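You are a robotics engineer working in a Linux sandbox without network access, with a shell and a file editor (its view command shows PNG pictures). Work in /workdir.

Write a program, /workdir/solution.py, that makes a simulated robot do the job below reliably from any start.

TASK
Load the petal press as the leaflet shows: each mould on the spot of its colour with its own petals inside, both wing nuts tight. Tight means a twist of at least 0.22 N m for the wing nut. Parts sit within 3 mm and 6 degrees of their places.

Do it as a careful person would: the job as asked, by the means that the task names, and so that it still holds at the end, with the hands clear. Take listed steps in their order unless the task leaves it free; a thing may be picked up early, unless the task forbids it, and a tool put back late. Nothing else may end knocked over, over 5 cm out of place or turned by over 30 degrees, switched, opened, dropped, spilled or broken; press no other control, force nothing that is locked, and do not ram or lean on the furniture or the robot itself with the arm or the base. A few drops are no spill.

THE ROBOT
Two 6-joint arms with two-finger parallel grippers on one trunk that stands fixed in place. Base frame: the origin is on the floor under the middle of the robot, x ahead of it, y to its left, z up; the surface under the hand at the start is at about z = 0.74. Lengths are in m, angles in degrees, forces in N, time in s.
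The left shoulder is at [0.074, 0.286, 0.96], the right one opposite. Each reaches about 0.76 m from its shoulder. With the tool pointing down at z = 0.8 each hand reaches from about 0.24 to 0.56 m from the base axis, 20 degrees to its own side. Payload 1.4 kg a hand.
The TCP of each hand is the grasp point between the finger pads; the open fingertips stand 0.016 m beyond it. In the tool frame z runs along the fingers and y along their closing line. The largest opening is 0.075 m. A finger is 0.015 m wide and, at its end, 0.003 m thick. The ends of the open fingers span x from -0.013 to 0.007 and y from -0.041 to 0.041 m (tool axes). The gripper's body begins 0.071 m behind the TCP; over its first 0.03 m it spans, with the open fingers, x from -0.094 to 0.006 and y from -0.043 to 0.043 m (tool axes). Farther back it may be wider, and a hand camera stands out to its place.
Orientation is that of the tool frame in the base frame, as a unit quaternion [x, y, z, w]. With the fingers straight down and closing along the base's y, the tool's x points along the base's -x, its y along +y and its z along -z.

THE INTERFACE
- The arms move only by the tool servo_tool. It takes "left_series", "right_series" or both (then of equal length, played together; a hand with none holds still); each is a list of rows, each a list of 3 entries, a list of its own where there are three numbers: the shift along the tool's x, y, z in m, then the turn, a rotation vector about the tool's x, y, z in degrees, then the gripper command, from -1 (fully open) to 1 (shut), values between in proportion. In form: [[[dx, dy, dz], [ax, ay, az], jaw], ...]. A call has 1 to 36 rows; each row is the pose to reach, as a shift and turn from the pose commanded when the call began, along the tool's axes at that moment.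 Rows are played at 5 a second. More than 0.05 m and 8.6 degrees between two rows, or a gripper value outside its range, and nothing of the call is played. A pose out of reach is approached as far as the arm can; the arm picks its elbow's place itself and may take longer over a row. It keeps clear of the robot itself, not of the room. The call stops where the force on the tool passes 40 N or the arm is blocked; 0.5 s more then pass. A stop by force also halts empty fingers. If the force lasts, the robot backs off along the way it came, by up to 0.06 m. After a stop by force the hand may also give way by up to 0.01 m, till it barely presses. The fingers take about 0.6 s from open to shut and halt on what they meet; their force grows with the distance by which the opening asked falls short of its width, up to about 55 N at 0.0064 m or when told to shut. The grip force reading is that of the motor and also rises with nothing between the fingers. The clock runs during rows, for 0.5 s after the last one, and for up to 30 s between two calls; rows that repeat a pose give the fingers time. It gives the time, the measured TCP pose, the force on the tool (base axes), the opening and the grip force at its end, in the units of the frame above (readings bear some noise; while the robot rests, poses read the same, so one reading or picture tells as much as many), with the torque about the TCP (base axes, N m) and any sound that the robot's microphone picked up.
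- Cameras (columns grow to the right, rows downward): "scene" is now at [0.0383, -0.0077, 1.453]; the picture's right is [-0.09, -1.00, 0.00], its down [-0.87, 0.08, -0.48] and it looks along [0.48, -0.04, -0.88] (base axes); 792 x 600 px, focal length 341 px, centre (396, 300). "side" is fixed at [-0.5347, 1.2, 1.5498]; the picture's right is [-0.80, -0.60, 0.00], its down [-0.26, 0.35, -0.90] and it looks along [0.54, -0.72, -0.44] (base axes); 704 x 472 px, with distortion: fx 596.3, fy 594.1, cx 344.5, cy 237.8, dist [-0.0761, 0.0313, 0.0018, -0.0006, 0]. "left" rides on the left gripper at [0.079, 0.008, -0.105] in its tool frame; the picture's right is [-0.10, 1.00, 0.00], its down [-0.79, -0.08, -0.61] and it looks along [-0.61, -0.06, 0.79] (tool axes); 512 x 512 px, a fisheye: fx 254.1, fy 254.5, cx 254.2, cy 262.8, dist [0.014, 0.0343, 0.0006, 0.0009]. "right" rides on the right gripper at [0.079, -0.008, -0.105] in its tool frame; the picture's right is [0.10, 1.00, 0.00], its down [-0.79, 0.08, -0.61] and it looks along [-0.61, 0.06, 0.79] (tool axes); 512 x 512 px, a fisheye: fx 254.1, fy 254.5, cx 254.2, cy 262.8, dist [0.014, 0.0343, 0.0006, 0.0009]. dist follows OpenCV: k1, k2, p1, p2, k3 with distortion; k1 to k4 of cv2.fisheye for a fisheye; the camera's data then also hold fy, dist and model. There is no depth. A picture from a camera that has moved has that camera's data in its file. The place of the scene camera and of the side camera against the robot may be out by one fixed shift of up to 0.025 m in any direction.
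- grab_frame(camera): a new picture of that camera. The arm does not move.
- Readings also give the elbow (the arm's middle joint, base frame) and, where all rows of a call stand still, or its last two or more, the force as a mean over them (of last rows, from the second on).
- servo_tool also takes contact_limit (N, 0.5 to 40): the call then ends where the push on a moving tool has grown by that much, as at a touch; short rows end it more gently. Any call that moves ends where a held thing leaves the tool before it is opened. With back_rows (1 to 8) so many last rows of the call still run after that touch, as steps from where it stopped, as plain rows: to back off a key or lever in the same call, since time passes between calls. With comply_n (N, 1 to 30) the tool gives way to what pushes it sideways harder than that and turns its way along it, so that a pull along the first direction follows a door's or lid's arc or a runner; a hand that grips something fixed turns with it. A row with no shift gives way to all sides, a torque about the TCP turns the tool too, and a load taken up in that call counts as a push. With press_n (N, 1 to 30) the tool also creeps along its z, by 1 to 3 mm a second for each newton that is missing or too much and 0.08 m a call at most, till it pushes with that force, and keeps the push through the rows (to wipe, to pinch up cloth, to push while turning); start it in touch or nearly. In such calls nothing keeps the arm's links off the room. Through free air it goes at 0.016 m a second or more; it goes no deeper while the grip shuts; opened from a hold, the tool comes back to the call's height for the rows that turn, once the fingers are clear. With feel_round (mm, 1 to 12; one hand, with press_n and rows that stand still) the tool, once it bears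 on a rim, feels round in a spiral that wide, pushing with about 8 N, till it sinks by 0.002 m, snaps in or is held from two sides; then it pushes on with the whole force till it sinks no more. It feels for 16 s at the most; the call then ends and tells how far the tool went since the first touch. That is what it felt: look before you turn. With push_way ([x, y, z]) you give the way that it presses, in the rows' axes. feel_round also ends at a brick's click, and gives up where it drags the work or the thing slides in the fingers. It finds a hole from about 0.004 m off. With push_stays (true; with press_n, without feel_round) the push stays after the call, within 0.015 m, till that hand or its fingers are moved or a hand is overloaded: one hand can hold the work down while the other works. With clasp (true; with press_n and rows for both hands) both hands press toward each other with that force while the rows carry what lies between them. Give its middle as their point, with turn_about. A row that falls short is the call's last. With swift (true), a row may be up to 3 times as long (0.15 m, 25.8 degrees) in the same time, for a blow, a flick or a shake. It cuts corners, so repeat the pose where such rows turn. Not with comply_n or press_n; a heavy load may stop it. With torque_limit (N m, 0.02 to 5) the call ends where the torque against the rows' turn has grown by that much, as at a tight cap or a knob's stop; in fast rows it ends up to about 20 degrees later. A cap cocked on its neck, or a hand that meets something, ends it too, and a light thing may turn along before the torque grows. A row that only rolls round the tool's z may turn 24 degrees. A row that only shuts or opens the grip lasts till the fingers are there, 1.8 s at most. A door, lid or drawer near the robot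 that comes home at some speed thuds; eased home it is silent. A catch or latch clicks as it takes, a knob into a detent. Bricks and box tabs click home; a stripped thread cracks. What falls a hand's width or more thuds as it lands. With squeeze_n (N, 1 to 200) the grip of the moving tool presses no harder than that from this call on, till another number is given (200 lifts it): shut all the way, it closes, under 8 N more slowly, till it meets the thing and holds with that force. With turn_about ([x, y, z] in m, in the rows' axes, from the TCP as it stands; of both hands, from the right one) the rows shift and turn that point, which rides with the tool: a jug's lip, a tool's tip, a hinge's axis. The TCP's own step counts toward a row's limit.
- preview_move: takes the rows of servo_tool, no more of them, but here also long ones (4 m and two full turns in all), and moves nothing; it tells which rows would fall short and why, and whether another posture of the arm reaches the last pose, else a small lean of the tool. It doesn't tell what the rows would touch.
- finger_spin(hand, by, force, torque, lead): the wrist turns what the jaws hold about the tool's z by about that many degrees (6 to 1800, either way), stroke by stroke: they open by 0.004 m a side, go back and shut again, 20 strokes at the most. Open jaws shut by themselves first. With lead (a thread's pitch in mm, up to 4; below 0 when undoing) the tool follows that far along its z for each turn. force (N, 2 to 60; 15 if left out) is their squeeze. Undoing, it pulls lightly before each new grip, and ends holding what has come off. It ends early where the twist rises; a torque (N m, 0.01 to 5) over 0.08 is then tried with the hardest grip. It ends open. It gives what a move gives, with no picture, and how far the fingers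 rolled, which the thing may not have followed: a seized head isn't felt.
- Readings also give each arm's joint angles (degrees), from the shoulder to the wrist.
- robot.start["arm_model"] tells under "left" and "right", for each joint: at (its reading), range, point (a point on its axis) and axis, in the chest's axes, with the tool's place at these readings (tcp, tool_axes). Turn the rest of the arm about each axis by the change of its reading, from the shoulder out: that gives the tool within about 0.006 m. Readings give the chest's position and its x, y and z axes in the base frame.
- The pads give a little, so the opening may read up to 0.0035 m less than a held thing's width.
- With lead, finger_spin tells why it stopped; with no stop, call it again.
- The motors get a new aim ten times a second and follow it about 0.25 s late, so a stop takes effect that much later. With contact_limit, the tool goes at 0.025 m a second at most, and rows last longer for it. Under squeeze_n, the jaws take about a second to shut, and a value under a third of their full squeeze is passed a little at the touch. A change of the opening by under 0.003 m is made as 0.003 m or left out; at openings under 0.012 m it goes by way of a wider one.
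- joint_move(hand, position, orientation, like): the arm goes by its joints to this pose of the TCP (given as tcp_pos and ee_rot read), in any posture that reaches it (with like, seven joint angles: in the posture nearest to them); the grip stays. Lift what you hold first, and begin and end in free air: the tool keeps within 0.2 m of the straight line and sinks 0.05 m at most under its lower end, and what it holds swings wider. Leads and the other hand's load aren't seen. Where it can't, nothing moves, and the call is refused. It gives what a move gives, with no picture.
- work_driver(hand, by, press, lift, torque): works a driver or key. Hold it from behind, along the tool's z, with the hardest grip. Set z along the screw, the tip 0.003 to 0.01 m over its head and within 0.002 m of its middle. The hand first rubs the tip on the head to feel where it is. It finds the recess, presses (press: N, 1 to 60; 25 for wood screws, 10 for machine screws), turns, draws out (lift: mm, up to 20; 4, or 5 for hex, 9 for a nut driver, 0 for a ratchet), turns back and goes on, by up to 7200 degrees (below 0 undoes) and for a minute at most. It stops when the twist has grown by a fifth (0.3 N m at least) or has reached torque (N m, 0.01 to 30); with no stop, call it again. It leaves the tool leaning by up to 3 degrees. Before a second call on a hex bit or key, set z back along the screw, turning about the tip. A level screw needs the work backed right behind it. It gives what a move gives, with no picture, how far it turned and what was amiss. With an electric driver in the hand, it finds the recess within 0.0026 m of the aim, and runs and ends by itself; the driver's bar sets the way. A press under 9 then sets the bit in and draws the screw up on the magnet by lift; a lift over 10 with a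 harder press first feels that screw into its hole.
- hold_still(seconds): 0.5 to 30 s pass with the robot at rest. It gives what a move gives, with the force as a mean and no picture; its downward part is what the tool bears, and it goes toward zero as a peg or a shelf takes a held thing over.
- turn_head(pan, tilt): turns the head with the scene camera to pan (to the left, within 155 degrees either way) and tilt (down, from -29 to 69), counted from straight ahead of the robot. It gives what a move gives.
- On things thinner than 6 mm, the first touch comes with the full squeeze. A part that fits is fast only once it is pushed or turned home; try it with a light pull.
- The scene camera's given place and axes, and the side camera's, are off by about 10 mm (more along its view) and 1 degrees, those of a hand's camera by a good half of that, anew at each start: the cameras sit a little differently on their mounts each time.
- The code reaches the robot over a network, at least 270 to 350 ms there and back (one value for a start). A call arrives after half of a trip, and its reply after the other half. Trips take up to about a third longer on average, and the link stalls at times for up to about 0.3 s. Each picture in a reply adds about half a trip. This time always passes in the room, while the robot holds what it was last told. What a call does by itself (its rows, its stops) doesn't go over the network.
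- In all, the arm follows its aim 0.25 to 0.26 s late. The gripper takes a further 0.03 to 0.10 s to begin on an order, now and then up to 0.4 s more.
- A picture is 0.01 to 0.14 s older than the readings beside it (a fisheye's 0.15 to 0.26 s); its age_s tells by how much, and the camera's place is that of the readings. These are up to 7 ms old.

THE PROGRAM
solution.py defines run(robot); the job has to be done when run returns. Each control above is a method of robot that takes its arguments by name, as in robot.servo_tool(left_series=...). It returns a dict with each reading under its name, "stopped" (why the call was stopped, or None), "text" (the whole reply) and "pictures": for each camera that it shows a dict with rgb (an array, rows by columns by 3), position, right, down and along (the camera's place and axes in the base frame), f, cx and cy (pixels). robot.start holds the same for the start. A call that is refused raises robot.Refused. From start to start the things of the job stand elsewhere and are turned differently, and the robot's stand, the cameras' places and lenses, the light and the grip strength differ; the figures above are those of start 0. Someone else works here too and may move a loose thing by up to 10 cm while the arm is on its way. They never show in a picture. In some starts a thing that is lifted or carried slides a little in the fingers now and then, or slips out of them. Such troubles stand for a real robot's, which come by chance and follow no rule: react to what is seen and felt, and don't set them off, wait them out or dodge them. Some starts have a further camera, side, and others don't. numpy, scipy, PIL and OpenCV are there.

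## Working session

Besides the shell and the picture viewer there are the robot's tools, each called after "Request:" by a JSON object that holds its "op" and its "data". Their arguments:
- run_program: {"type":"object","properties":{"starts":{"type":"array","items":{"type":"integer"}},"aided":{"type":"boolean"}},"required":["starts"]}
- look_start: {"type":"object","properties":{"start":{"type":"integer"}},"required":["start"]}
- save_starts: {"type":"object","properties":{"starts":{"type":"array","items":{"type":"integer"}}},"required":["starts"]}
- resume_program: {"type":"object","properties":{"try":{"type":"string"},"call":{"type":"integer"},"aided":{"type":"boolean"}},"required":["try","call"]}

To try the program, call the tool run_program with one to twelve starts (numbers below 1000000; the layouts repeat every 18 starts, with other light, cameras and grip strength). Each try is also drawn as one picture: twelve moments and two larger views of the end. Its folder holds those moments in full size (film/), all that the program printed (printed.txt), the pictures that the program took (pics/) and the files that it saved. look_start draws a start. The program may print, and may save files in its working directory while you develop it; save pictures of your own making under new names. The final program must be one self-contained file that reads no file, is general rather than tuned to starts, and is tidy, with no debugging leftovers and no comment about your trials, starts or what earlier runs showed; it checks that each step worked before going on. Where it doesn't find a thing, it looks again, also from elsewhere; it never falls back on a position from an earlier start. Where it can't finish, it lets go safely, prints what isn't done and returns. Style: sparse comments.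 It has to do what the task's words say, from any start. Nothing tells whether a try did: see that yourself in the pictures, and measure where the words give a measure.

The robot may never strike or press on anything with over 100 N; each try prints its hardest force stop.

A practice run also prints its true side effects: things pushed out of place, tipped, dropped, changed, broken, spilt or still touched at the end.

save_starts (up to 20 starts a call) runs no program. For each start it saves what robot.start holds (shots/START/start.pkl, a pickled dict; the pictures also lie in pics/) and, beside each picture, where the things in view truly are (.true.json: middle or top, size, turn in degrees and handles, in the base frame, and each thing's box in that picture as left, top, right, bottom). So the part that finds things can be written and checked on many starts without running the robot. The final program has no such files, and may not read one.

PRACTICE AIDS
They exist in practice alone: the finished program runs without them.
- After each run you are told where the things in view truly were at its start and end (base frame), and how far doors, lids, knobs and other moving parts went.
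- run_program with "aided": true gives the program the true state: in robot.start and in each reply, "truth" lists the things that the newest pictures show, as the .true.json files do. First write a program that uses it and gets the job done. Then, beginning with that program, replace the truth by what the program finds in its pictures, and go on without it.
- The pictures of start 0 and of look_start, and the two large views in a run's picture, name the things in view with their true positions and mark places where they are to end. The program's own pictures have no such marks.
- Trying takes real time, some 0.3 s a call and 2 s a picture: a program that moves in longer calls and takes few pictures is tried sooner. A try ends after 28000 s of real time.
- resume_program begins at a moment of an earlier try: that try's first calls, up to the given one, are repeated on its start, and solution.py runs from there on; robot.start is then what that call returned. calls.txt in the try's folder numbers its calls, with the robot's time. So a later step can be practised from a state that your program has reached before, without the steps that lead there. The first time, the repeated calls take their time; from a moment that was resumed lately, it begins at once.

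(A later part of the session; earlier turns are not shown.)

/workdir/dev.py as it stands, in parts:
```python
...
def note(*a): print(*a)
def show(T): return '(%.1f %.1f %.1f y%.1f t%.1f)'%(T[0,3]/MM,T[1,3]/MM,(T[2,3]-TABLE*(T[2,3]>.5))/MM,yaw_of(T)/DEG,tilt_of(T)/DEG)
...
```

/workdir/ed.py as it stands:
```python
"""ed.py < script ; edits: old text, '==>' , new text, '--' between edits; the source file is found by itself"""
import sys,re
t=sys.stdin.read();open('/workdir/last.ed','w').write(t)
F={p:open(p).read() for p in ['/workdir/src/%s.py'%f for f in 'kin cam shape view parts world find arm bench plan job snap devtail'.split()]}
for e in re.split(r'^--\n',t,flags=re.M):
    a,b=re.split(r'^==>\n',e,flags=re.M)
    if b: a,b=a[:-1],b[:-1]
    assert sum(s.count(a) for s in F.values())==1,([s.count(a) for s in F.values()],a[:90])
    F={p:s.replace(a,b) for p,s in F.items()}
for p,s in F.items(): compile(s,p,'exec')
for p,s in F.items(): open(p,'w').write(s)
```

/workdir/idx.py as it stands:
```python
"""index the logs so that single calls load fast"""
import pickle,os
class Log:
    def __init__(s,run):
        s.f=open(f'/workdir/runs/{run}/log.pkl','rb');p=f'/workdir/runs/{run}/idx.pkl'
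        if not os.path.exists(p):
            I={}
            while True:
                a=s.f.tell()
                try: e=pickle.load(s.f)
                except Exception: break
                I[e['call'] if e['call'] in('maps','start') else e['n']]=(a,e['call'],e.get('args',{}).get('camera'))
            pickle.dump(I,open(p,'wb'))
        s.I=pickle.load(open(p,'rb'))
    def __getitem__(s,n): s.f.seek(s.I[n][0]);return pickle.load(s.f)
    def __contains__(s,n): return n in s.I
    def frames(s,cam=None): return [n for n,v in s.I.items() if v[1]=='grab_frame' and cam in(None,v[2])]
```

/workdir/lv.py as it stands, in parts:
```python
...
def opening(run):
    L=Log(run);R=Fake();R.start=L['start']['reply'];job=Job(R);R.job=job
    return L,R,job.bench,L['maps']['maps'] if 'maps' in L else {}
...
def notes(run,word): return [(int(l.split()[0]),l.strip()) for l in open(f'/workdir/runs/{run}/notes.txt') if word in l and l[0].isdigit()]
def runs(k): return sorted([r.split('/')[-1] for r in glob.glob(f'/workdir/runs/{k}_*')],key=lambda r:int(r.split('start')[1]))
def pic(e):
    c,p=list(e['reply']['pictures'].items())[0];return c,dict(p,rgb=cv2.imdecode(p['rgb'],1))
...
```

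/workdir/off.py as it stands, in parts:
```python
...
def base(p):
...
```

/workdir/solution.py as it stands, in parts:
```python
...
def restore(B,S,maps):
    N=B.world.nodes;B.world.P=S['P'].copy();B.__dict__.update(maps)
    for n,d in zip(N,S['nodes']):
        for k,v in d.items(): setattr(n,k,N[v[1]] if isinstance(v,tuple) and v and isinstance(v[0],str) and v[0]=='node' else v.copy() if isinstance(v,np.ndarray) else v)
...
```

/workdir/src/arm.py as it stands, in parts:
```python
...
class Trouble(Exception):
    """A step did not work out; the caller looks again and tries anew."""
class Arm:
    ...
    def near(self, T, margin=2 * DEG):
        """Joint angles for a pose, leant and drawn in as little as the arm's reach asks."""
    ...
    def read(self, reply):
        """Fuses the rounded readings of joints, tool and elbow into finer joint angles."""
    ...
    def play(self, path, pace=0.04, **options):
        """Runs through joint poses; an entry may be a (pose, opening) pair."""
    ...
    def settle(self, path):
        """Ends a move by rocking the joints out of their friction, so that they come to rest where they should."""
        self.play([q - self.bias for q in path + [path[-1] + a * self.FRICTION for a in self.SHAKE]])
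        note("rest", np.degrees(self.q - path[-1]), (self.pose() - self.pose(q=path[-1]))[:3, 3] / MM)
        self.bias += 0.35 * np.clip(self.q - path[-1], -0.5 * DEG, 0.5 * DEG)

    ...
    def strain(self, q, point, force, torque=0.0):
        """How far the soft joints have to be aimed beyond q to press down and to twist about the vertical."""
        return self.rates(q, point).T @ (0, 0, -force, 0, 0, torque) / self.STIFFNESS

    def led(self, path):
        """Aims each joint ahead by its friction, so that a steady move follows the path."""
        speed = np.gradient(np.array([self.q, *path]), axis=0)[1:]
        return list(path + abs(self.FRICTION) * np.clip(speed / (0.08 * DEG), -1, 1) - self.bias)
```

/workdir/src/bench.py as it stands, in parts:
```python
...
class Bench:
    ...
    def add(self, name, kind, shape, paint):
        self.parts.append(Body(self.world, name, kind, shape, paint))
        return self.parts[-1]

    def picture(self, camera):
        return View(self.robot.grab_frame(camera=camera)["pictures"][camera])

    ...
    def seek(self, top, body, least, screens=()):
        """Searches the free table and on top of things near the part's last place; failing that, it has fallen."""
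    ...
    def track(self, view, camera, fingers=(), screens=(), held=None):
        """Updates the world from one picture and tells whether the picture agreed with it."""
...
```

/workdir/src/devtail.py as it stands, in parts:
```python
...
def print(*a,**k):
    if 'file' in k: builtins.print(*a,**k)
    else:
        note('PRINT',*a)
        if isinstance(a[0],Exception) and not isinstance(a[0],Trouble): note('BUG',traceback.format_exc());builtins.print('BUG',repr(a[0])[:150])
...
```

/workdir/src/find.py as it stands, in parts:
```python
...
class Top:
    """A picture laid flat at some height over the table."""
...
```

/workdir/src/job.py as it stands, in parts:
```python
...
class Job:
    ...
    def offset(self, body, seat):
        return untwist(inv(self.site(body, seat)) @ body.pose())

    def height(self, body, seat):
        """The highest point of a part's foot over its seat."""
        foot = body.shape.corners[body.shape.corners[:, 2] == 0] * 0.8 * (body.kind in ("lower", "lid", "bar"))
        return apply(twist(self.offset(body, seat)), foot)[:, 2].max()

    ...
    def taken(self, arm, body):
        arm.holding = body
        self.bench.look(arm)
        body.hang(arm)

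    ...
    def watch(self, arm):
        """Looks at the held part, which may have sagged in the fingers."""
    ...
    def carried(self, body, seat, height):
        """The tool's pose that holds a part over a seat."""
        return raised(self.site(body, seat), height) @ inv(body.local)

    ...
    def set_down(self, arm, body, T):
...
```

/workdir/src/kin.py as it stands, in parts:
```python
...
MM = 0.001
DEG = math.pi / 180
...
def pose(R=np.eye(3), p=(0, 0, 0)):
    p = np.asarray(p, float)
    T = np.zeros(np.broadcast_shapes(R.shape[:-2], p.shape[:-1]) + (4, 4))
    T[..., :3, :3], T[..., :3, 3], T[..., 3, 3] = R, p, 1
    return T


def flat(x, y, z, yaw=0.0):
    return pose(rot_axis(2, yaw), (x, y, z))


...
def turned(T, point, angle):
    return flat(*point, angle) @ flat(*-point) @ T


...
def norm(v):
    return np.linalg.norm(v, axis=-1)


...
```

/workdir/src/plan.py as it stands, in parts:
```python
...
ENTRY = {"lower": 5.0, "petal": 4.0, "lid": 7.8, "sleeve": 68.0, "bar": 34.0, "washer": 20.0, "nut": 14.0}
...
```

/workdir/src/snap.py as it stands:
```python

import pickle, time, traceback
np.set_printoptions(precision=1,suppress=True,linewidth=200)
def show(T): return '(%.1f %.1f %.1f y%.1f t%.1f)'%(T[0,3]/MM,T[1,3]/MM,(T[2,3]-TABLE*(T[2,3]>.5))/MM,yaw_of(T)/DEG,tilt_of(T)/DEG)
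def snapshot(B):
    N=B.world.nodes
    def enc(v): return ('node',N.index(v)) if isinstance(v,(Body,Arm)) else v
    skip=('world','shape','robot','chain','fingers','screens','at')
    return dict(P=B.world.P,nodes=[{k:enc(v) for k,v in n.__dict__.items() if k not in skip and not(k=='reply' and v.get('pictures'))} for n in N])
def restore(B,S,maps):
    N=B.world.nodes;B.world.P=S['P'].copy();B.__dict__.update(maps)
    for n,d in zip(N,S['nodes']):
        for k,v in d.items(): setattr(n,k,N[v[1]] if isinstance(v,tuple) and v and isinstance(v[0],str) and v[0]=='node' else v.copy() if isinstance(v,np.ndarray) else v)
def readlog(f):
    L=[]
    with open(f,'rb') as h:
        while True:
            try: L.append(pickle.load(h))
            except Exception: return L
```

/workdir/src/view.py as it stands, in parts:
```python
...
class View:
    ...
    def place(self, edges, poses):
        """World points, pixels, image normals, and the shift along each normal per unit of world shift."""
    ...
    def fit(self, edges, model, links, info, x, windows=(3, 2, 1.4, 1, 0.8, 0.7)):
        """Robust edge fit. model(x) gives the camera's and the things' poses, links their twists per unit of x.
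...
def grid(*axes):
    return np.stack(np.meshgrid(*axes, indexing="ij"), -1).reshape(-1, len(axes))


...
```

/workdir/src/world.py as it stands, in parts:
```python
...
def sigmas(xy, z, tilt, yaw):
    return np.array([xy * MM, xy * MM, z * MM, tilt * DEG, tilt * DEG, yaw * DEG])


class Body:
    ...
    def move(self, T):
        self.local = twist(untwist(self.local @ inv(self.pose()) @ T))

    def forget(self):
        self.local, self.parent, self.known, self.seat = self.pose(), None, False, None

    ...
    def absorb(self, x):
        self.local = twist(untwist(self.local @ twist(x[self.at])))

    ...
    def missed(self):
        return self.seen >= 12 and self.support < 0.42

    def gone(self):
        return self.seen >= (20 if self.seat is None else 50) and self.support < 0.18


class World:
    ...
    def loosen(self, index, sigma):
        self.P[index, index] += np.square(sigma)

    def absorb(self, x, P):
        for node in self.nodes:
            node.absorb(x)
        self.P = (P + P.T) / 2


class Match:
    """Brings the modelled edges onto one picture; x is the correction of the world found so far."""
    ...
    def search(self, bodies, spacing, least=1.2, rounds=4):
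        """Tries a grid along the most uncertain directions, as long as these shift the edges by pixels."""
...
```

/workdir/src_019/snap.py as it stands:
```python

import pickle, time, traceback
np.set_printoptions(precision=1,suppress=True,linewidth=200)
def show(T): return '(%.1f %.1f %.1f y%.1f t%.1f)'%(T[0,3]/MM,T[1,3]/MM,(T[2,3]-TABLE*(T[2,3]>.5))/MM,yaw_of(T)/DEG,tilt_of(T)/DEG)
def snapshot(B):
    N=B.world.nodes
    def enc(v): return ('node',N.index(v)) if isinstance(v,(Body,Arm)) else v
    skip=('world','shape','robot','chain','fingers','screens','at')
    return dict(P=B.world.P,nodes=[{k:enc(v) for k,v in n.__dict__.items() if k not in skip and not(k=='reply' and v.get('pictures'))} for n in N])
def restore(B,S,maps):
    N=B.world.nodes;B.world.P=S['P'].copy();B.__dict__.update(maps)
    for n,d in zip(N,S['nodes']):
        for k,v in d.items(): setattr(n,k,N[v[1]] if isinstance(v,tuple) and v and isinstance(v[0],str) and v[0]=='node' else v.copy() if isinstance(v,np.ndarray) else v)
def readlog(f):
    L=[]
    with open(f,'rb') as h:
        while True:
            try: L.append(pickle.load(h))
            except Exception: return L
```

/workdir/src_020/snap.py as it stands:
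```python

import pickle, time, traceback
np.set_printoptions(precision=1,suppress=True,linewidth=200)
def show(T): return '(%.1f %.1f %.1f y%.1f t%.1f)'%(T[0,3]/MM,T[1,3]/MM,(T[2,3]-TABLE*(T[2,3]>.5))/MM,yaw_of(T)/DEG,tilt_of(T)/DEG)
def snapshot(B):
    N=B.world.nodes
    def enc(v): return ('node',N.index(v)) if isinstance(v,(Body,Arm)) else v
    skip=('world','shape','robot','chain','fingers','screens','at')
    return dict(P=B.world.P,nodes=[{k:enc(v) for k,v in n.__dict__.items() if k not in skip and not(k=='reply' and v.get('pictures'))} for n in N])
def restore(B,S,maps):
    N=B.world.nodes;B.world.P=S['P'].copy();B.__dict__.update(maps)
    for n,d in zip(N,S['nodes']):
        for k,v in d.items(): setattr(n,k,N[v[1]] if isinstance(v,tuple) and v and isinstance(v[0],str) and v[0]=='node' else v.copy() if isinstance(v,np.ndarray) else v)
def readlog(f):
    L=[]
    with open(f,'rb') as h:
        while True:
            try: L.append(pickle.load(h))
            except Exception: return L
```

```bash
cd /workdir && diff -rq src src_020; cat > an70.py <<'E'
from lv import *
import dev
dev.note=lambda *a:None
rng=np.random.default_rng(0)
for run in runs('020')[1:9]:
    L,R,B,maps=opening(run)
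    ns=[n for n,l in notes(run,'track head')]
    out=[]
    for n in ns[1:]:
        if n+1 not in L or 'state' not in L[n]: continue
        c,p=pic(L[n]);st=pickle.loads(L[n]['state'])
        restore(B,st,maps);v=View(p);B.track(v,B.head);T0=B.base.pose();s0=B.base.support;ok=0;sup=[]
        for k in range(4):
            restore(B,st,maps);d=rng.uniform(0.02,0.1);a=rng.uniform(0,6.3)
            B.base.local=B.base.local@flat(d*math.cos(a),d*math.sin(a),0,rng.uniform(-.3,.3))
            B.world.loosen(B.base.at,sigmas(40,0,0,10));v=View(p);B.track(v,B.head)
            B.world.loosen(B.base.at,sigmas(10,0,0,4));B.track(v,B.head)
            good=norm((B.base.pose()-T0)[:3,3])<4*MM;sup.append(('+' if good else '-')+'%.2f'%B.base.support)
        print(run,n,sum(b.seat is not None for b in B.parts),round(s0,2),sup)
E
python an70.py 2>&1 | grep -v "^track" | tail -50
```

```text
020_start90 400 12 0.82 ['+0.84', '+0.84', '+0.84', '+0.84']
020_start91 599 18 0.0 ['-0.02', '-0.03', '-0.02', '-0.05']
020_start91 606 16 0.0 ['-0.06', '-0.07', '-0.07', '-0.06']
020_start91 628 12 0.03 ['-0.18', '-0.07', '-0.04', '-0.04']
020_start91 657 12 0.03 ['-0.19', '-0.12', '-0.07', '-0.06']
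020_start91 686 12 0.03 ['-0.05', '-0.05', '-0.16', '-0.05']
020_start91 708 12 0.04 ['-0.14', '-0.04', '-0.04', '-0.05']
020_start91 736 12 0.02 ['-0.14', '-0.05', '-0.12', '-0.12']
020_start91 765 12 0.02 ['-0.15', '-0.07', '-0.21', '-0.16']
020_start91 793 12 0.03 ['-0.06', '-0.08', '-0.80', '-0.05']
020_start95 733 19 0.54 ['+0.83', '+0.83', '+0.83', '+0.83']
020_start95 1031 19 0.9 ['+0.89', '+0.89', '+0.89', '+0.89']
020_start97 183 4 0.8 ['+0.79', '+0.79', '+0.79', '+0.79']
020_start98 308 8 0.83 ['+0.88', '+0.88', '+0.88', '+0.88']
020_start99 217 6 0.84 ['+0.83', '+0.84', '+0.83', '+0.83']
020_start100 256 6 0.78 ['+0.78', '+0.79', '+0.78', '+0.78']
```

```bash
cd /workdir && python ed.py <<'E'
    def survey(self):
        """Looks with the head for all that is lost or has moved; the arms have to be out of the way."""
        view = self.picture("scene")
        self.track(view, self.head)
        top, self.changed = Top(view), False
        for b in self.parts[1:]:
            if b.missed() and (b.parent is None or (b.seen >= 30 and b.support < 0.15)):
                b.forget()
        if self.base.support < 0.6 and self.seek(top, self.base, 0.45):
            self.track(view, self.head)
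==>
    def seek_press(self, view):
        """Searches for the press, with all that it carries, ever farther from its last place."""
        base, last, P, least = self.base, self.base.local, self.world.P.copy(), max(self.base.support, 0.5)
        load = [b for b in self.parts if base in (b, b.parent)]
        self.world.loosen(base.at, sigmas(40, 0, 0, 10))
        for x, y, yaw in sorted(grid(*[range(-2, 3)] * 3), key=norm):
            base.local = last @ flat(0.12 * x, 0.1 * y, 0, 25 * DEG * yaw)
            match = Match(self.world, view, self.head, load)
            match.search(load, 4)
            if match.fit(load, 3, (4, 3, 2, 1.4, 1, 0.8)) > 0.55 and base.support > least:
                self.world.absorb(match.x, match.P)
                break
        else:
            base.local, self.world.P = last, P
        note("seek press", x, y, yaw, show(base.local))
        self.track(view, self.head)

    def survey(self):
        """Looks with the head for all that is lost or has moved; the arms have to be out of the way."""
        view = self.picture("scene")
        self.track(view, self.head)
        if self.base.support < 0.6:
            self.seek_press(view)
        top, self.changed = Top(view), self.base.gone()
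        if self.changed:
            raise Trouble("the press is not to be seen")
        for b in self.parts[1:]:
            if b.missed() and (b.parent is None or (b.seen >= 30 and b.support < 0.15)):
                b.forget()
E
cat > an71.py <<'E'
from lv import *
import dev
dev.note=lambda *a:None
rng=np.random.default_rng(0)
for run in runs('020')+runs('019')[:6]:
    L,R,B,maps=opening(run)
    ns=[n for n,l in notes(run,'track head')]
    for n in ns[1:3]:
        if n+1 not in L or 'state' not in L[n]: continue
        c,p=pic(L[n]);st=pickle.loads(L[n]['state'])
        restore(B,st,maps);v=View(p);B.track(v,B.head);s0=B.base.support;t=time.time();B.seek_press(v);T0=B.base.pose();s1=B.base.support;sup=[];t1=time.time()-t
        for k in range(3):
            restore(B,st,maps);d=rng.uniform(0.02,0.18);a=rng.uniform(0,6.3)
            B.base.local=B.base.local@flat(d*math.cos(a),d*math.sin(a),0,rng.uniform(-.7,.7))
            v=View(p);B.track(v,B.head);t=time.time();B.seek_press(v)
            good=norm((B.base.pose()-T0)[:3,3])<3*MM;sup.append(('+' if good else '-')+'%.2f %.1fs'%(B.base.support,time.time()-t))
        print(run,n,sum(b.seat is not None for b in B.parts),round(s0,2),round(s1,2),round(t1,1),show(T0),sup)
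E
python an71.py 2>&1 | tail -50
```

```text
020_start90 400 12 0.82 0.84 0.2 (415.5 -102.0 -0.3 y-88.9 t0.3) ['+0.84 0.3s', '+0.84 0.2s', '+0.84 0.2s']
020_start91 599 18 0.0 0.86 0.3 (435.6 -282.6 0.1 y127.5 t0.1) ['+0.85 8.6s', '+0.84 4.0s', '+0.86 2.6s']
020_start91 606 16 0.0 0.8 1.0 (435.7 -282.5 0.1 y127.5 t0.1) ['+0.79 6.2s', '+0.81 0.3s', '+0.80 0.4s']
020_start95 733 19 0.54 0.85 0.2 (523.1 -119.7 -0.2 y-90.1 t0.1) ['+0.86 0.2s', '+0.86 0.2s', '+0.86 0.2s']
020_start95 1031 19 0.9 0.89 14.0 (522.8 -119.6 -0.2 y-90.2 t0.1) ['+0.89 0.6s', '+0.89 0.2s', '+0.89 0.3s']
020_start97 183 4 0.8 0.79 8.7 (515.8 -94.9 -0.1 y-88.5 t0.0) ['+0.79 0.3s', '+0.78 0.2s', '+0.79 0.2s']
020_start98 308 8 0.83 0.87 0.1 (404.5 -3.8 -0.2 y-89.0 t0.1) ['+0.88 0.1s', '+0.88 0.3s', '+0.87 0.2s']
020_start99 217 6 0.84 0.84 0.2 (406.9 13.7 -0.1 y-89.3 t0.1) ['+0.84 0.1s', '+0.83 0.2s', '+0.83 0.2s']
020_start100 256 6 0.78 0.79 0.1 (461.3 -162.7 -0.1 y-86.8 t0.3) ['+0.79 0.2s', '+0.79 0.2s', '+0.79 0.3s']
020_start103 285 7 0.78 0.8 0.3 (484.0 43.7 -0.1 y-93.3 t0.1) ['+0.80 0.2s', '+0.81 0.2s', '+0.81 0.2s']
020_start105 263 7 0.87 0.87 10.4 (410.9 -171.2 -0.1 y-92.2 t0.2) ['+0.85 0.2s', '+0.85 0.5s', '+0.85 0.2s']
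019_start60 59 1 0.89 0.89 0.3 (488.0 -150.9 -0.0 y-90.4 t0.1) ['+0.89 0.7s', '+0.89 0.3s', '+0.89 0.3s']
019_start60 262 6 0.81 0.82 0.2 (487.8 -150.2 -0.2 y-90.4 t0.2) ['+0.81 0.2s', '+0.81 0.2s', '+0.81 0.2s']
019_start65 98 2 0.89 0.89 0.3 (404.4 -32.0 -0.1 y-96.2 t0.0) ['+0.89 0.3s', '+0.89 0.3s', '+0.89 0.3s']
019_start68 639 16 0.96 0.96 0.2 (507.0 -8.7 -0.3 y-88.6 t0.1) ['+0.96 0.6s', '+0.96 0.2s', '+0.96 0.7s']
```

```bash
cd /workdir && python ed.py <<'E'
        self.tight, self.failures = set(), []
==>
        self.screwed, self.tight, self.failures = set(), set(), []
--
        except Exception:
            if arm.width > 8 * MM and not self.threaded(body, seat):
                self.set_down(arm, body, move.start)
            raise
        self.fit(arm, body, seat)
==>
        except Exception:
            if body not in self.screwed:
                self.take_back(arm, body, seat, move.start)
                raise
        self.screwed.discard(body)
        self.fit(arm, body, seat)
--
    def threaded(self, body, seat):
        return body.kind == "nut" and norm(self.offset(body, seat)[:2]) < 4 * MM and self.height(body, seat) < 9 * MM

    def start_thread(self, arm, nut, seat):
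        """Turns the nut under a light push, then tries with a pull whether the thread has taken."""
        T, axis = arm.pose(), nut.pose()[:3, 3]
        turn = arm.led([arm.near(turned(T, axis, -a * DEG), 0.0) for a in range(5, 61, 5)])
        arm.play([q + arm.strain(q, axis, 3) for q in turn])
        arm.play([arm.q - arm.bias + arm.strain(arm.q, axis, -force) for force in (0, 2, 4, 5, 5)])
        self.watch(arm)
        note("THREAD", self.height(nut, seat) / MM)
        return self.threaded(nut, seat)
==>
    def start_thread(self, arm, nut, seat):
        """Turns the nut under a light push and tries it with a pull; if it gives, it is turned free again."""
        T, axis, before = arm.pose(), nut.pose()[:3, 3], self.height(nut, seat)
        turn = [arm.near(turned(T, axis, -a * DEG), 0.0) for a in range(-10, 61, 5)]
        self.screwed.add(nut)
        arm.play([q + arm.strain(q, axis, 3) for q in arm.led(turn[3:])])
        arm.play([arm.q - arm.bias + arm.strain(arm.q, axis, -force) for force in (0, 2, 4, 5, 5)])
        self.watch(arm)
        note("THREAD", before / MM, self.height(nut, seat) / MM)
        held = self.height(nut, seat) < np.clip(before + 1.8 * MM, 9 * MM, 10.5 * MM)
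        if held and norm(self.offset(nut, seat)[:2]) < 4 * MM:
            return True
        arm.play([q + arm.strain(q, axis, -1) for q in arm.led(turn[::-1])])
        self.screwed.remove(nut)
        return False
--
    def fit(self, arm, body, seat):
==>
    def take_back(self, arm, body, seat, T):
        """Lifts a part that has not gone in straight off the press and lays it down where it came from."""
        if arm.width > 8 * MM:
            if norm(self.offset(body, seat)[:3]) < (ENTRY[body.kind] + 12) * MM:
                arm.settle([arm.near(self.carried(body, seat, (ENTRY[body.kind] + 14) * MM), 0.0)])
            self.set_down(arm, body, T)

    def fit(self, arm, body, seat):
E
cat src/plan.py
```

```text
# ---------------------------------------------------------------- choosing grips and ways

# In mm: the fingertips over a part's foot, its seat over the plate, and where it starts to engage over its seat.
TIP_HEIGHT = {"lower": 7.5, "petal": 0.8, "lid": 3.5, "sleeve": 20.0, "bar": 3.0, "washer": 0.8, "nut": 1.8}
SEAT = {"lower": 0.0, "petal": 12.0, "lid": 19.0, "sleeve": 0.0, "bar": 34.0, "washer": 48.0, "nut": 54.0}
ENTRY = {"lower": 5.0, "petal": 4.0, "lid": 7.8, "sleeve": 68.0, "bar": 34.0, "washer": 20.0, "nut": 14.0}
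LEANS = np.radians([-42, -36, -28, -20, -10, 0, 8, 15, 22, 28, 34, 39, 44, 48])
HUB, WINGS = 16.0, 37.5


class Grip:
    """The tool's pose on a part: the fingers close level, and lean about their closing line.
    A rough grip, askew or banked, only serves to fetch a part from an awkward place."""

    def __init__(self, body, lean, turn, width, cost=0.0, centre=(0, 0), askew=0.0, bank=0.0):
        half, tip = (FRONT - BACK) / 2, max(TIP_HEIGHT[body.kind], 0.5 + (width / 2 + 4) * math.sin(abs(bank)))
        overlap = HEIGHT[body.kind] - tip
        R = rot_axis(1, -lean) @ DOWN
        along = np.clip(2 * half * math.sin(lean) / overlap, -1, 1) * (half - 2.5) - 2.5 * (body.kind == "sleeve")
        G = pose(R, -R @ ((FRONT + BACK) / 2 + along, 0, TIP - overlap / 3) * MM)
        G[2, 3] -= apply(G, TIPS)[:, 2].min()
        place = flat(centre[0] * MM, centre[1] * MM, tip * MM, turn)
        self.pose = place @ pose(rot_axis(2, askew) @ rot_axis(0, bank)) @ G
        slant = askew * (body.kind != "nut")
        self.square = place @ pose(rot_axis(2, askew - slant)) @ G
        self.lean, self.cost, self.rough, self.narrowest = lean, cost, abs(askew) + 2 * abs(bank), width * MM
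        self.width = (width / math.cos(slant) / math.cos(bank) + 19 * abs(slant) + overlap * abs(bank)) * MM


class Pinch:
    """A grip on a fallen part: the fingers close along a line through it, given in the room's axes."""
    cost, rough = 0.0, 0.01

    def __init__(self, body, lean, across, point, width):
        ahead = unit(np.cross(UP, across))
        R = np.c_[ahead, across, np.cross(ahead, across)] @ rot_axis(1, -lean)
        G = pose(R, point - R @ ((FRONT + BACK) / 2, 0, TIP - 3) * MM)
        tips = apply(G, grid((FRONT, BACK), (-width / 2 - 4, width / 2 + 4), [TIP]) * MM)
        self.pose = self.square = inv(body.pose()) @ raised(G, max(0, TABLE + 1.5 * MM - tips[:, 2].min()))
        self.lean, self.width, self.narrowest = lean, width * MM, 0.85 * width * MM


def pinches_of(body):
    lines = [(T @ flat(x * MM, y * MM, 0.6 * HEIGHT[body.kind] * MM, turn), width)
             for T in twins(body, body.pose()) for turn, width, _, (x, y) in holds_of(body)]
    for turn in (math.pi / 2, -math.pi / 2):
        if body.kind == "nut":
            lines.append((body.pose() @ flat(0, 0, 16.5 * MM, turn), WINGS))
        elif body.kind == "sleeve":
            lines.append((body.pose() @ pose(rot_axis(0, turn), body.shape.middle), HEIGHT["sleeve"]))
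    return [Pinch(body, lean, unit(T[:3, 1] * (1, 1, body.kind != "nut")), T[:3, 3], width)
            for T, width in lines for lean in LEANS if abs(T[2, 1]) < (0.3 if body.kind in ROUND else 0.72)]


def holds_of(body):
    """Where the fingers may take a part: turn, width, cost and centre."""
    if body.kind in (*ROUND, "nut"):
        return [(0, {"sleeve": 17.5, "washer": 23.2, "nut": HUB}[body.kind], 0, (0, 0))]
    if body.kind == "bar":
        return [(0, 32, abs(x + 15) / 40, (x, 0)) for x in (0, -20, -45)]
    outline = PETALS[body.paint] if body.kind == "petal" else MOULD
    width, length = np.ptp(outline, axis=0)
    waist = outline[outline[:, 0].argmax(), 1] if body.kind == "petal" else -2
    return [(k * math.pi / 2, *((width, 0.7, (0, waist)) if k % 2 else (length, 0, (0, 0)))) for k in range(4)]


def rough_holds_of(body):
    holds = holds_of(body) + [(math.pi / 2, WINGS, 0, (0, 0))] * (body.kind == "nut")
    skews = (-26, -17, -8, 1, 9, 17, 26) if body.kind in ("lower", "lid", "nut") else (0,)
    banks = {"sleeve": (-24, -12, 12, 24), "washer": (-7, 7), "petal": (), "bar": ()}.get(body.kind, (-9, 0, 9))
    return [(*hold, a * DEG, b * DEG) for hold in holds for a in skews for b in banks
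            if abs(a) < 20 or hold[1] in (HUB, 44)]


def twins(body, T, seated=False):
    """The poses that look the same, or serve the same on the press."""
    count = 24 if body.kind in ROUND or (seated and body.kind == "nut") else 2 if body.kind in ("bar", "nut") else 1
    return T @ pose(rot_axis(2, np.arange(count) * 2 * math.pi / count))


def hand_balls():
    """Balls that cover the hand: centres, radii and the finger that each rides on."""
    rows = [(*p, 0.05 * d, side) for side in (1, -1) for d in (0, 4, 9, 16, 27, 42, 60, 80)
            for p in finger_section(d, side, 0, 3 + d // 16)[0 if d in (0, 27) else 3 + d // 16:]]
    rows += [(-90, side * y, -59, 7, side) for side in (1, -1) for y in (7, 24)]
    rows += [(*p, 11, 0) for p in grid(np.linspace(-86, 0, 6), np.linspace(-38, 38, 5), [-78])]
    rows += [(*p, 11, 0) for p in grid((-86, 0), (-45, 45), [-105])]
    rows += [(*p, 14, 0) for p in grid((70, 92), (-16, 0, 16), (-120, -100))]
    rows = np.array(rows, float)
    return rows[:, :3] * MM, rows[:, 3] * MM, rows[:, 4]


class Room:
    """Distances to everything but one part; the hand comes straight down, so only the gap sideways counts."""
    POINTS, RADII, SIDES = hand_balls()
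    WRIST = np.array([(*p, 15) for p in grid((45, 92), (-19, 19), (-19, 32))] + [(0, 0, 0, 42), (0, 0, 74, 48)]) * MM
    FINGER = finger_shape(1)
    AMPLE = 20 * MM
    ROBOT_FRONT = 0.168

    def __init__(self, bench, without=(), floor=TABLE, berth=0.009):
        self.bench, self.floor, self.berth, self.blocks, self.posts = bench, floor, berth, [], np.zeros((0, 4))
        for shape, T in solids(b for b in (*bench.parts, bench.board) if b not in without):
            for _, corners, _ in shape.solids:
                P = apply(T, corners)
                self.blocks.append((P[:, :2].min(0), P.max(0), ConvexHull(P[:, :2]).equations))
                radius = np.ptp(P[:, :2], axis=0).max() / 2
                if radius < 5 * MM:
                    heights = np.arange(P[:, 2].max(), P[:, 2].min(), -15 * MM)
                    self.posts = np.r_[self.posts, [(*P[:, :2].mean(0), z, radius) for z in heights]]

    def gaps(self, P, radii):
        bench = self.bench
        wall = bench.on_map(P) @ bench.wall[:3] + bench.wall[3] - 6 * MM
        leaflet = bench.from_leaflets(P) - radii
        leaflet = np.maximum(leaflet - self.berth, 0.4 * MM + leaflet / 10) + radii
        gap = np.minimum.reduce([leaflet, wall, P[..., 0] - self.ROBOT_FRONT])
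        low = P[..., 2] - radii
        gap[low < self.floor] = -0.05
        least, most = P.reshape(-1, 3).min(0) - 0.03, P.reshape(-1, 3).max(0) + 0.03
        for lo, hi, sides in self.blocks:
            if (hi > least).all() and (lo < most[:2]).all():
                near = (low < hi[2]) & (abs(P[..., :2] - (lo + hi[:2]) / 2) < (hi[:2] - lo) / 2 + 0.03).all(-1)
                gap[near] = np.minimum(gap[near], (P[near][:, :2] @ sides[:, :2].T + sides[:, 2]).max(-1))
        return np.minimum((gap - radii).min(-1), self.AMPLE)

    def hand(self, arm, T, opening):
        half = (np.zeros(len(T)) + opening)[:, None] / 2
        P = self.POINTS + (half * self.SIDES)[..., None] * (0, 1, 0)
        P = np.concatenate([apply_each(T, P), apply_each(arm.chain.wrist(T), self.WRIST[:, :3])], 1)
        posts = apply_each(inv(T), self.posts[:, :3])
        posts[..., 1] = abs(posts[..., 1]) - half
        return np.minimum(self.gaps(P, np.r_[self.RADII, self.WRIST[:, 3]]),
                          (self.FINGER.gap(posts) - self.posts[:, 3]).min(1, initial=self.AMPLE))

    def part(self, body, T):
        return self.gaps(apply_each(T, body.shape.rows[::4, :3]) + 0.2 * MM * UP, 0.0)

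    def laden(self, arm, T):
        if arm.holding is None:
            return self.hand(arm, T, max(arm.width, arm.opening))
        return np.minimum(self.hand(arm, T, arm.width), self.part(arm.holding, T @ arm.holding.local))


def paced(path):
    """The same way in steps small enough for the soft joints to keep to it."""
    rows = np.r_[0, np.cumsum((abs(np.diff(path, axis=0)) / np.radians([2.4, 2, 3.5, 4, 5, 7])).max(1))]
    steps = np.linspace(0, rows[-1], int(rows[-1]) + 2)[1:]
    return list(np.transpose([np.interp(steps, rows, joint) for joint in np.transpose(path)]))


def route(bench, arm, T):
    """Joint poses that lead to T as low and as straight as is safe."""
    q0, q1 = arm.ready if arm.parked else arm.q, arm.near(T)
    start = arm.pose(q=q0)
    n = int(max(norm((T - start)[:3, 3]) / 0.035, norm(untwist(inv(start) @ T)[3:]) / 0.13, abs(q1 - q0)[5] / 0.2))
    arc = np.linspace(0, math.pi, 3 * n + 3)
    shares = (1 - np.cos(arc)) / 2
    line = np.array([pose(arm.pose(q=q0 + s * (q1 - q0))[:3, :3], (start + s * (T - start))[:3, 3]) for s in shares])
    narrow, wide = (Room(bench, [arm.holding], TABLE + 0.015 * (n > 1), berth) for berth in (-0.005, 0.02))
    dip, lifts, ways = 0.034 if norm((T - start)[:2, 3]) > 0.06 else 0.018, np.arange(0, 0.14, 0.009), []
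    for bulge in (0, -0.03, 0.03, -0.06, 0.06, -0.1, -0.15):
        way = shifted(line, np.outer(np.minimum(1, 1.25 * np.sin(arc)), (bulge, 0, 0)))
        gap = narrow.laden(arm, np.concatenate([raised(way, h - dip) for h in lifts]))
        merit = gap.reshape(len(lifts), -1) - 0.02 * lifts[:, None]
        z = maximum_filter1d(way[:, 2, 3] + lifts[merit.argmax(0)], 3)
        way[:, 2, 3] = np.minimum(np.maximum.accumulate(z), np.maximum.accumulate(z[::-1])[::-1])
        path = [arm.near(P, 4 * DEG) for P in way]
        lack = wide.AMPLE - wide.laden(arm, np.array([raised(arm.pose(q=q), -6 * MM) for q in path]))
        ways.append((norm(lack ** 2) / wide.AMPLE + 0.02 * abs(bulge), path))
        if lack.max() < 2 * MM or n == 0:
            break
    return [arm.ready] * arm.parked + paced([q0, *min(ways, key=lambda w: w[0])[1], q1])


def best_of(costs):
    return np.unravel_index(costs.argmin(), costs.shape)


Move = namedtuple("Move", "cost body arm grip start end final")


class Planner:
    DETOUR = 3.0

    def __init__(self, bench, body, failures=(), holds=None):
        self.bench, self.body, self.room = bench, body, Room(bench, [body])
        self.failures = [move for move in failures if move.body is body]
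        self.use([Grip(body, lean, *hold) for hold in holds or holds_of(body) for lean in LEANS])

    def use(self, grips):
        self.grips, self.G = grips, np.array([g.pose for g in grips])
        self.widths, self.leans, self.extra, self.rough = np.array([(g.width, g.lean, g.cost, g.rough) for g in grips]).T

    def costs(self, arm, poses, seating=False, check=True):
        """The cost of each grip (columns) on the part at each pose (rows)."""
        T = poses[:, None] @ self.G
        rise = (ENTRY[self.body.kind] * seating + 6) * MM
        q, margin = arm.solve(T)
        margin = np.minimum(margin, arm.solve(shifted(T, rise * UP))[1])
        lean = np.where(self.leans > 0, self.leans, -0.8 * self.leans) / DEG
        cost = (lean / (20 if seating else 30)) ** 2 + (5 * DEG / np.maximum(margin, DEG)) ** 2
        cost += (14 / np.maximum(q[..., 2] / DEG - 20, 1)) ** 2
        cost += np.where(self.rough > 0, np.inf if seating else 2 + 6 * self.rough, seating * self.extra)
        for move in self.failures:
            cost += (move.arm is arm) * np.exp(-4 * np.square(self.G - move.grip.pose).sum((1, 2)))
        cost[margin < 2 * DEG] = np.inf
        i, k = np.nonzero(cost < np.inf)
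        if check and len(i):
            spares = [3] if seating else [9] if self.body.parent is None else [9, 0]
            sunken = self.body.kind == "petal" and (seating or self.body.parent is not None)
            T = raised(T[i, k], (6 if sunken else 2.5) * MM)
            gap = np.min([self.room.hand(arm, T, self.widths[k] + s * MM) for s in spares], 0)
            cost[i, k] += np.where(gap > 0.3 * MM, 8 * MM / (0.5 * MM + np.maximum(gap, 0)), np.inf)
        return cost

    def spots(self):
        """Free level places on the table, for a change of grip or of hand."""
        P = grid(np.arange(0.24, 0.58, 0.02), np.arange(-0.48, 0.45, 0.02), [TABLE + 0.5 * MM])
        reach = min(norm(self.body.shape.corners[:, :2]).max(), 0.035)
        free = self.bench.from_edge[cell_of(self.bench.on_map(P))] > reach + 8 * MM
        P = P[free & (self.room.gaps(P[:, None] + at(np.r_[circle(reach), circle(reach / 2)], 0), 0.0) > 4 * MM)]
        return pose(rot_axis(2, np.arange(12) * math.pi / 6), P[:, None] * (1, 1, 0) + TABLE * UP)

    def both(self, poses, **options):
        return np.array([self.costs(arm, poses, **options) for arm in self.bench.arms])

    def plan(self, seat):
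        """The best move to the seat, or else to a place from which the seat is easier to reach."""
        if self.body.fallen():
            return self.righting()
        body, starts, ends = self.body, twins(self.body, self.body.pose()), twins(self.body, seat, True)
        picks = self.both(starts)
        if picks.min() > 5:
            self.use(self.grips + [Grip(body, lean, *hold) for hold in rough_holds_of(body) for lean in LEANS])
            picks = self.both(starts)
        places = self.both(ends, seating=True)
        if body.kind == "nut":
            places = np.max([np.roll(places, k, 1) for k in range(5)], 0)
        starts, picks = starts[picks.argmin(1)], picks.min(1)
        ends, places = ends[places.argmin(1)], places.min(1)
        a, k = best_of(picks + places)
        move = Move(picks[a, k] + places[a, k], body, self.bench.arms[a], self.grips[k], starts[a, k], ends[a, k], True)
        if move.cost > picks.min() + places.min() + self.DETOUR + 1:
            keep = np.union1d(np.argsort(picks.min(0))[:24], np.argsort(places.min(0))[:16])
            self.use([self.grips[k] for k in keep])
            move = self.detour(starts[:, keep], picks[:, keep], places[:, keep], move)
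        return move

    def detour(self, starts, picks, places, best):
        spots = self.spots().reshape(-1, 4, 4)
        if not len(spots):
            return best
        rough = self.both(spots, check=False)
        put, take = ((rough + c[:, None]).min((0, 2)) for c in (picks, places))
        alike, again = min(12, len(twins(self.body, spots[0]))), places.min() + 3 * self.DETOUR
        take = np.tile(take.reshape(len(spots) // 12, alike, -1).min(1), alike).ravel()
        hope = put + np.minimum(take, again) + self.DETOUR
        for n in np.argsort(hope)[[k * (k + 6) // 4 for k in range(40) if k * (k + 6) // 4 < len(hope)]]:
            if hope[n] + 1 >= best.cost:
                break
            if self.room.part(self.body, spots[n, None])[0] < 4 * MM:
                continue
            costs = self.both(twins(self.body, spots[n]))
            a, k = best_of(picks + costs[:, 0])
            cost = picks[a, k] + costs[a, 0, k] + min((places + costs.min(1)).min(), again) + self.DETOUR
            if cost < best.cost:
                best = Move(cost, self.body, self.bench.arms[a], self.grips[k], starts[a, k], spots[n], False)
        return best

    def righting(self):
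        """The best move that sets a fallen part on its foot, or else on its side, or else somewhere more open."""
        body, start, spots = self.body, self.body.pose(), self.spots()
        self.use(pinches_of(body))
        picks, spots = self.both(start[None]), spots[::len(spots) // 40 + 1].reshape(-1, 4, 4)
        axis, angle = unit(np.cross(start[2, :3], UP)), tilt_of(start)
        tilts = [axis * a * DEG for a in (0, 8, 15, 24, 32)[:3 if body.kind == "sleeve" else 5]]
        tilts += [(0, math.pi / 2, 0), (0, -math.pi / 2, 0)] * (angle > 140 * DEG) + [axis * angle] * (angle > 70 * DEG)
        best, onward = Move(np.inf, body, None, None, start, start, False), np.inf
        for tilt in tilts:
            if len(spots) and best.cost > picks.min() + 4 + 20 * norm(tilt):
                ends = spots @ resting(body.shape, tilt)
                costs = self.both(ends) + 20 * norm(tilt)
                if norm(tilt) < 45 * DEG:
                    onward = np.minimum(onward, costs.min((0, 1)))
                else:
                    costs += np.minimum(costs + onward, 80).min((0, 2), keepdims=True)
                costs += picks + 5 * norm((ends - start)[:, None, :3, 3])
                a, n, k = best_of(costs)
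                if costs[a, n, k] < best.cost:
                    best = Move(costs[a, n, k], body, self.bench.arms[a], self.grips[k], start, ends[n], False)
        return best

    def sweep(self):
        """The arm, the lean and the span of headings in which a nut on its stud can best be turned."""
        headings = np.radians(np.arange(-180, 181, 5))
        poses = pose(rot_axis(2, headings), self.body.pose()[:3, 3])
        runs = np.array([self.costs(arm, poses) < 6 for arm in self.bench.arms], int)
        for i in range(1, len(headings)):
            runs[:, i] *= runs[:, i - 1] + 1
        a, i, k = best_of(25 * abs(self.leans - 15 * DEG) - np.minimum(runs, 39) - 0.01 * runs)
        if runs[a, i, k] < 12:
            raise Trouble("found no way to turn " + self.body.name)
        spare = max(0, runs[a, i, k] - 39) * 2.5 * DEG
        return self.bench.arms[a], self.leans[k], headings[i - runs[a, i, k] + 1] + spare, headings[i] - spare
```

```bash
cd /workdir && python ed.py <<'E'
            if norm(self.offset(body, seat)[:3]) < (ENTRY[body.kind] + 12) * MM:
==>
            if norm(self.offset(body, seat)[:2]) < 8 * MM:
--
        x, free = self.offset(body, seat), body.support
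==>
        free = body.support
        note("free", self.offset(body, seat) / sigmas(1, 1, 1, 1))
--
        note("RESULT", body.name, True, body.seat is not None, x[:3] / MM, x[3:] / DEG, "support", free, body.support)
==>
        note("RESULT", body.name, True, body.seat is not None, self.offset(body, seat)[:3] / MM, "support", free, body.support)
E
cat src/kin.py src/cam.py; head -5 src/view.py
cat > mkfinal.py <<'E'
import re,ast,sys
s=''.join(open(f'/workdir/src/{m}.py').read() for m in 'kin cam shape view parts world find arm bench plan job'.split())
L=[l for l in s.split('\n') if not re.match(r'\s*note\(',l)]
s='\n'.join(L);ast.parse(s);open('/workdir/final.py','w').write(s)
for i,l in enumerate(L):
    if len(l)>120: print(i+1,len(l),l)
names=set(re.findall(r'(?:def|class) (\w+)',s))|set(re.findall(r'\b([A-Z][A-Z_]{2,})\b',s))|set(re.findall(r'self\.(\w+)',s))
print('once:',[n for n in names if len(re.findall(r'\b%s\b'%n,s))<2]);print(len(L),'lines')
for f in ast.walk(ast.parse(s)):
    if isinstance(f,ast.FunctionDef):
        st={n.id for n in ast.walk(f) if isinstance(n,ast.Name) and isinstance(n.ctx,ast.Store)}|{a.arg for a in f.args.args}
        ld={n.id for n in ast.walk(f) if isinstance(n,ast.Name) and isinstance(n.ctx,ast.Load)}
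        if st-ld-{'_','self'}: print('unused',f.name,st-ld-{'_','self'})
E
python mkfinal.py
```

```text
import math
from collections import namedtuple
from itertools import product

import cv2
import numpy as np
from scipy.ndimage import maximum_filter1d, minimum_filter1d
from scipy.spatial import ConvexHull
from scipy.spatial.transform import Rotation

MM = 0.001
DEG = math.pi / 180
TABLE = 0.74
UP = np.array([0.0, 0.0, 1.0])
DOWN = np.diag([-1.0, 1.0, -1.0])


# ---------------------------------------------------------------- geometry

def rot(v):
    return cv2.Rodrigues(np.array(v, float).reshape(3))[0]


def rotvec(R):
    return Rotation.from_matrix(R).as_rotvec()


def rot_axis(k, a):
    a = np.asarray(a, float)
    R = np.zeros(a.shape + (3, 3))
    i, j = (k + 1) % 3, (k + 2) % 3
    R[..., k, k] = 1
    R[..., i, i] = R[..., j, j] = np.cos(a)
    R[..., j, i] = np.sin(a)
    R[..., i, j] = -R[..., j, i]
    return R


def pose(R=np.eye(3), p=(0, 0, 0)):
    p = np.asarray(p, float)
    T = np.zeros(np.broadcast_shapes(R.shape[:-2], p.shape[:-1]) + (4, 4))
    T[..., :3, :3], T[..., :3, 3], T[..., 3, 3] = R, p, 1
    return T


def flat(x, y, z, yaw=0.0):
    return pose(rot_axis(2, yaw), (x, y, z))


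def inv(T):
    R = np.swapaxes(T[..., :3, :3], -1, -2)
    return pose(R, -(R @ T[..., :3, 3:])[..., 0])


def apply(T, P):
    return np.asarray(P, float) @ T[:3, :3].T + T[:3, 3]


def apply_each(T, P):
    return P @ np.swapaxes(T[:, :3, :3], 1, 2) + T[:, None, :3, 3]


def shifted(T, d):
    T = T.copy()
    T[..., :3, 3] += d
    return T


def raised(T, height):
    return shifted(T, np.multiply.outer(height, UP))


def turned(T, point, angle):
    return flat(*point, angle) @ flat(*-point) @ T


def yaw_of(T):
    return math.atan2(T[1, 0] - T[0, 1], T[0, 0] + T[1, 1])


def tilt_of(T):
    return math.acos(np.clip(T[2, 2], -1, 1))


def wrap(a, period=2 * math.pi):
    return (a + period / 2) % period - period / 2


def norm(v):
    return np.linalg.norm(v, axis=-1)


def unit(v):
    return v / np.maximum(norm(v), 1e-12)[..., None]


def twist(x):
    return pose(rot(x[3:6]), x[:3])


def untwist(T):
    return np.r_[T[:3, 3], rotvec(T[:3, :3])]


class Chain:
    """Closed-form kinematics; the left arm's readings are mirrored onto the right arm's convention."""
    HUB, UPPER, FORE, CRANK, WRIST = 0.02, 0.264, 0.245, 0.06, 0.074
    HAND = np.array([0.044, 0.0, 0.1663])
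    ALIGN = np.array([[0, 0, 1.0], [0, 1, 0], [-1, 0, 0]])
    LOW = np.radians([-140, -88, 27, -88, -88, -118])
    HIGH = np.radians([140, 118, 175, 88, 88, 118])

    def __init__(self, side):
        self.side = side
        self.root = np.array([0.06, 0.3 * side, 0.96])

    def joints(self, reading):
        q = np.radians(np.array(reading)[[0, 1, 3, 4, 5, 6]] - [0, 0, 0, 0, 90, 0])
        return q * [-self.side, 1, 1, 1, -self.side, -self.side]

    def reading(self, q):
        angles = np.degrees(q * [-self.side, 1, 1, 1, -self.side, -self.side]) + [0, 0, 0, 0, 90, 0]
        return np.insert(angles, 2, 0).tolist()

    def frames(self, q):
        A = rot_axis(2, q[0])
        B = A @ rot_axis(1, q[1] + q[2] - math.pi / 2)
        C = B @ rot_axis(1, q[3])
        R = C @ rot_axis(2, -q[4]) @ rot_axis(0, q[5]) @ self.ALIGN
        shoulder = self.root + self.HUB * A[:, 0]
        elbow = shoulder + self.UPPER * (A[:, 0] * math.sin(q[1]) + UP * math.cos(q[1]))
        pitch = elbow + B @ (self.FORE, 0, self.CRANK)
        wrist = pitch + self.WRIST * C[:, 0]
        points = np.array([self.root, shoulder, elbow, pitch, wrist, wrist])
        axes = np.array([UP, A[:, 1], A[:, 1], A[:, 1], -C[:, 2], R[:, 2]])
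        return pose(R, wrist + R @ self.HAND), points, axes

    def fk(self, q):
        return self.frames(q)[0]

    def jacobian(self, q):
        T, points, axes = self.frames(q)
        return np.c_[np.cross(axes, T[:3, 3] - points), axes].T

    def ik(self, T):
        """Joint angles for tool poses, and the least margin to a limit (below 0: out of reach)."""
        R = T[..., :3, :3]
        w = T[..., :3, 3] - R @ self.HAND - self.root
        swing = np.arctan2(w[..., 1], w[..., 0])
        M = rot_axis(2, -swing) @ R @ self.ALIGN.T
        pitch = np.arctan2(-M[..., 2, 0], M[..., 0, 0])
        sway = -np.arcsin(np.clip(M[..., 1, 0], -1, 1))
        roll = np.arctan2(-M[..., 1, 2], M[..., 1, 1])
        r = np.hypot(w[..., 0], w[..., 1]) - self.HUB - self.WRIST * np.cos(pitch)
        h = w[..., 2] + self.WRIST * np.sin(pitch)
        fore = math.hypot(self.FORE, self.CRANK)
        c = (r * r + h * h - self.UPPER ** 2 - fore ** 2) / (2 * self.UPPER * fore)
        bend = np.arccos(np.clip(c, -1, 1))
        lift = np.arctan2(r, h) - np.arctan2(fore * np.sin(bend), self.UPPER + fore * np.cos(bend))
        elbow = bend + math.atan2(self.CRANK, self.FORE)
        q = np.stack([swing, lift, elbow, pitch - lift - elbow + math.pi / 2, sway, roll], -1)
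        return q, self.margin(q)

    def margin(self, q):
        return np.minimum(q - self.LOW, self.HIGH - q).min(-1)

    def wrist(self, T):
        """The frame of the wrist's motor for tool poses; the motor stands out along its x."""
        centre = T[..., :3, 3] - T[..., :3, :3] @ self.HAND
        side = unit(np.cross(UP, centre - self.root))
        out = unit(np.cross(T[..., :3, 2], side))
        return pose(np.stack([out, side, np.cross(out, side)], -1), centre)


class Lens:
    def __init__(self, picture):
        self.f = np.array([picture["f"], picture.get("fy", picture["f"])])
        self.c = np.array([picture["cx"], picture["cy"]]) - 0.5
        self.k = np.array(picture["dist"]) if picture.get("model") == "fisheye" else None
        self.size = np.array(picture["rgb"].shape[1::-1])

    def bent(self, t):
        s = t * t
        return t * (1 + s * (self.k[0] + s * (self.k[1] + s * (self.k[2] + s * self.k[3]))))

    def project(self, P):
        if self.k is None:
            return P[..., :2] / np.maximum(P[..., 2:], 1e-3) * self.f + self.c
        r = np.sqrt(P[..., 0] ** 2 + P[..., 1] ** 2) + 1e-9
        return P[..., :2] * (self.bent(np.arctan2(r, P[..., 2])) / r)[..., None] * self.f + self.c

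    def rays(self, uv):
        xy = (np.asarray(uv, float) - self.c) / self.f
        r = norm(xy)[..., None] + 1e-9
        grid = np.linspace(0, 1.6, 400)
        t = np.arctan(r) if self.k is None else np.interp(r, self.bent(grid), grid)
        return np.concatenate([xy / r * np.sin(t), np.cos(t)], -1)

    def slopes(self, P):
        uv = self.project(P)
        return uv, np.stack([(self.project(P + 1e-6 * e) - uv) * 1e6 for e in np.eye(3)], -1)

    def shows(self, uv, border=4):
        inside = ((uv > border) & (uv < self.size - 1 - border)).all(-1)
        return inside if self.k is None else inside & (norm((uv - self.c) / self.f) < 1.10)


def camera_pose(picture):
    u, _, vt = np.linalg.svd(np.array([picture["right"], picture["down"], picture["along"]]).T)
    return pose(u @ vt, picture["position"])


def shade(normal):
    return 0.62 + 0.38 * np.clip(normal[:, 2:], -0.3, 1)

1132 121             finger.put(self.pose() @ pose(p=self.SKIN + (0, side * self.width / 2, 0)), 1e-5 + np.eye(6)[1] * 1e-4, self)
1173 125                 rows.append([x[:3].tolist(), np.degrees(x[3:]).tolist(), float(np.clip(1 - 2 * opening / self.WIDE, -1, 1))])
1650 121         self.widths, self.leans, self.extra, self.rough = np.array([(g.width, g.lean, g.cost, g.rough) for g in grips]).T
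2087 134             tour = self.look_round(arm, [(dy, 0.95, yaw, arm.WIDE) for dy, yaw in ((0.2, 0.3), (0.4, -0.2), (0.3, 1.2), (0.1, -1.2))])
once: ['CC_STAT_AREA', 'BORDER_REPLICATE', 'MORPH_OPEN', '__getitem__', '__len__', 'INTER_LINEAR', 'MORPH_ELLIPSE']
2289 lines
unused near {'room'}
unused peck {'attempt'}
```

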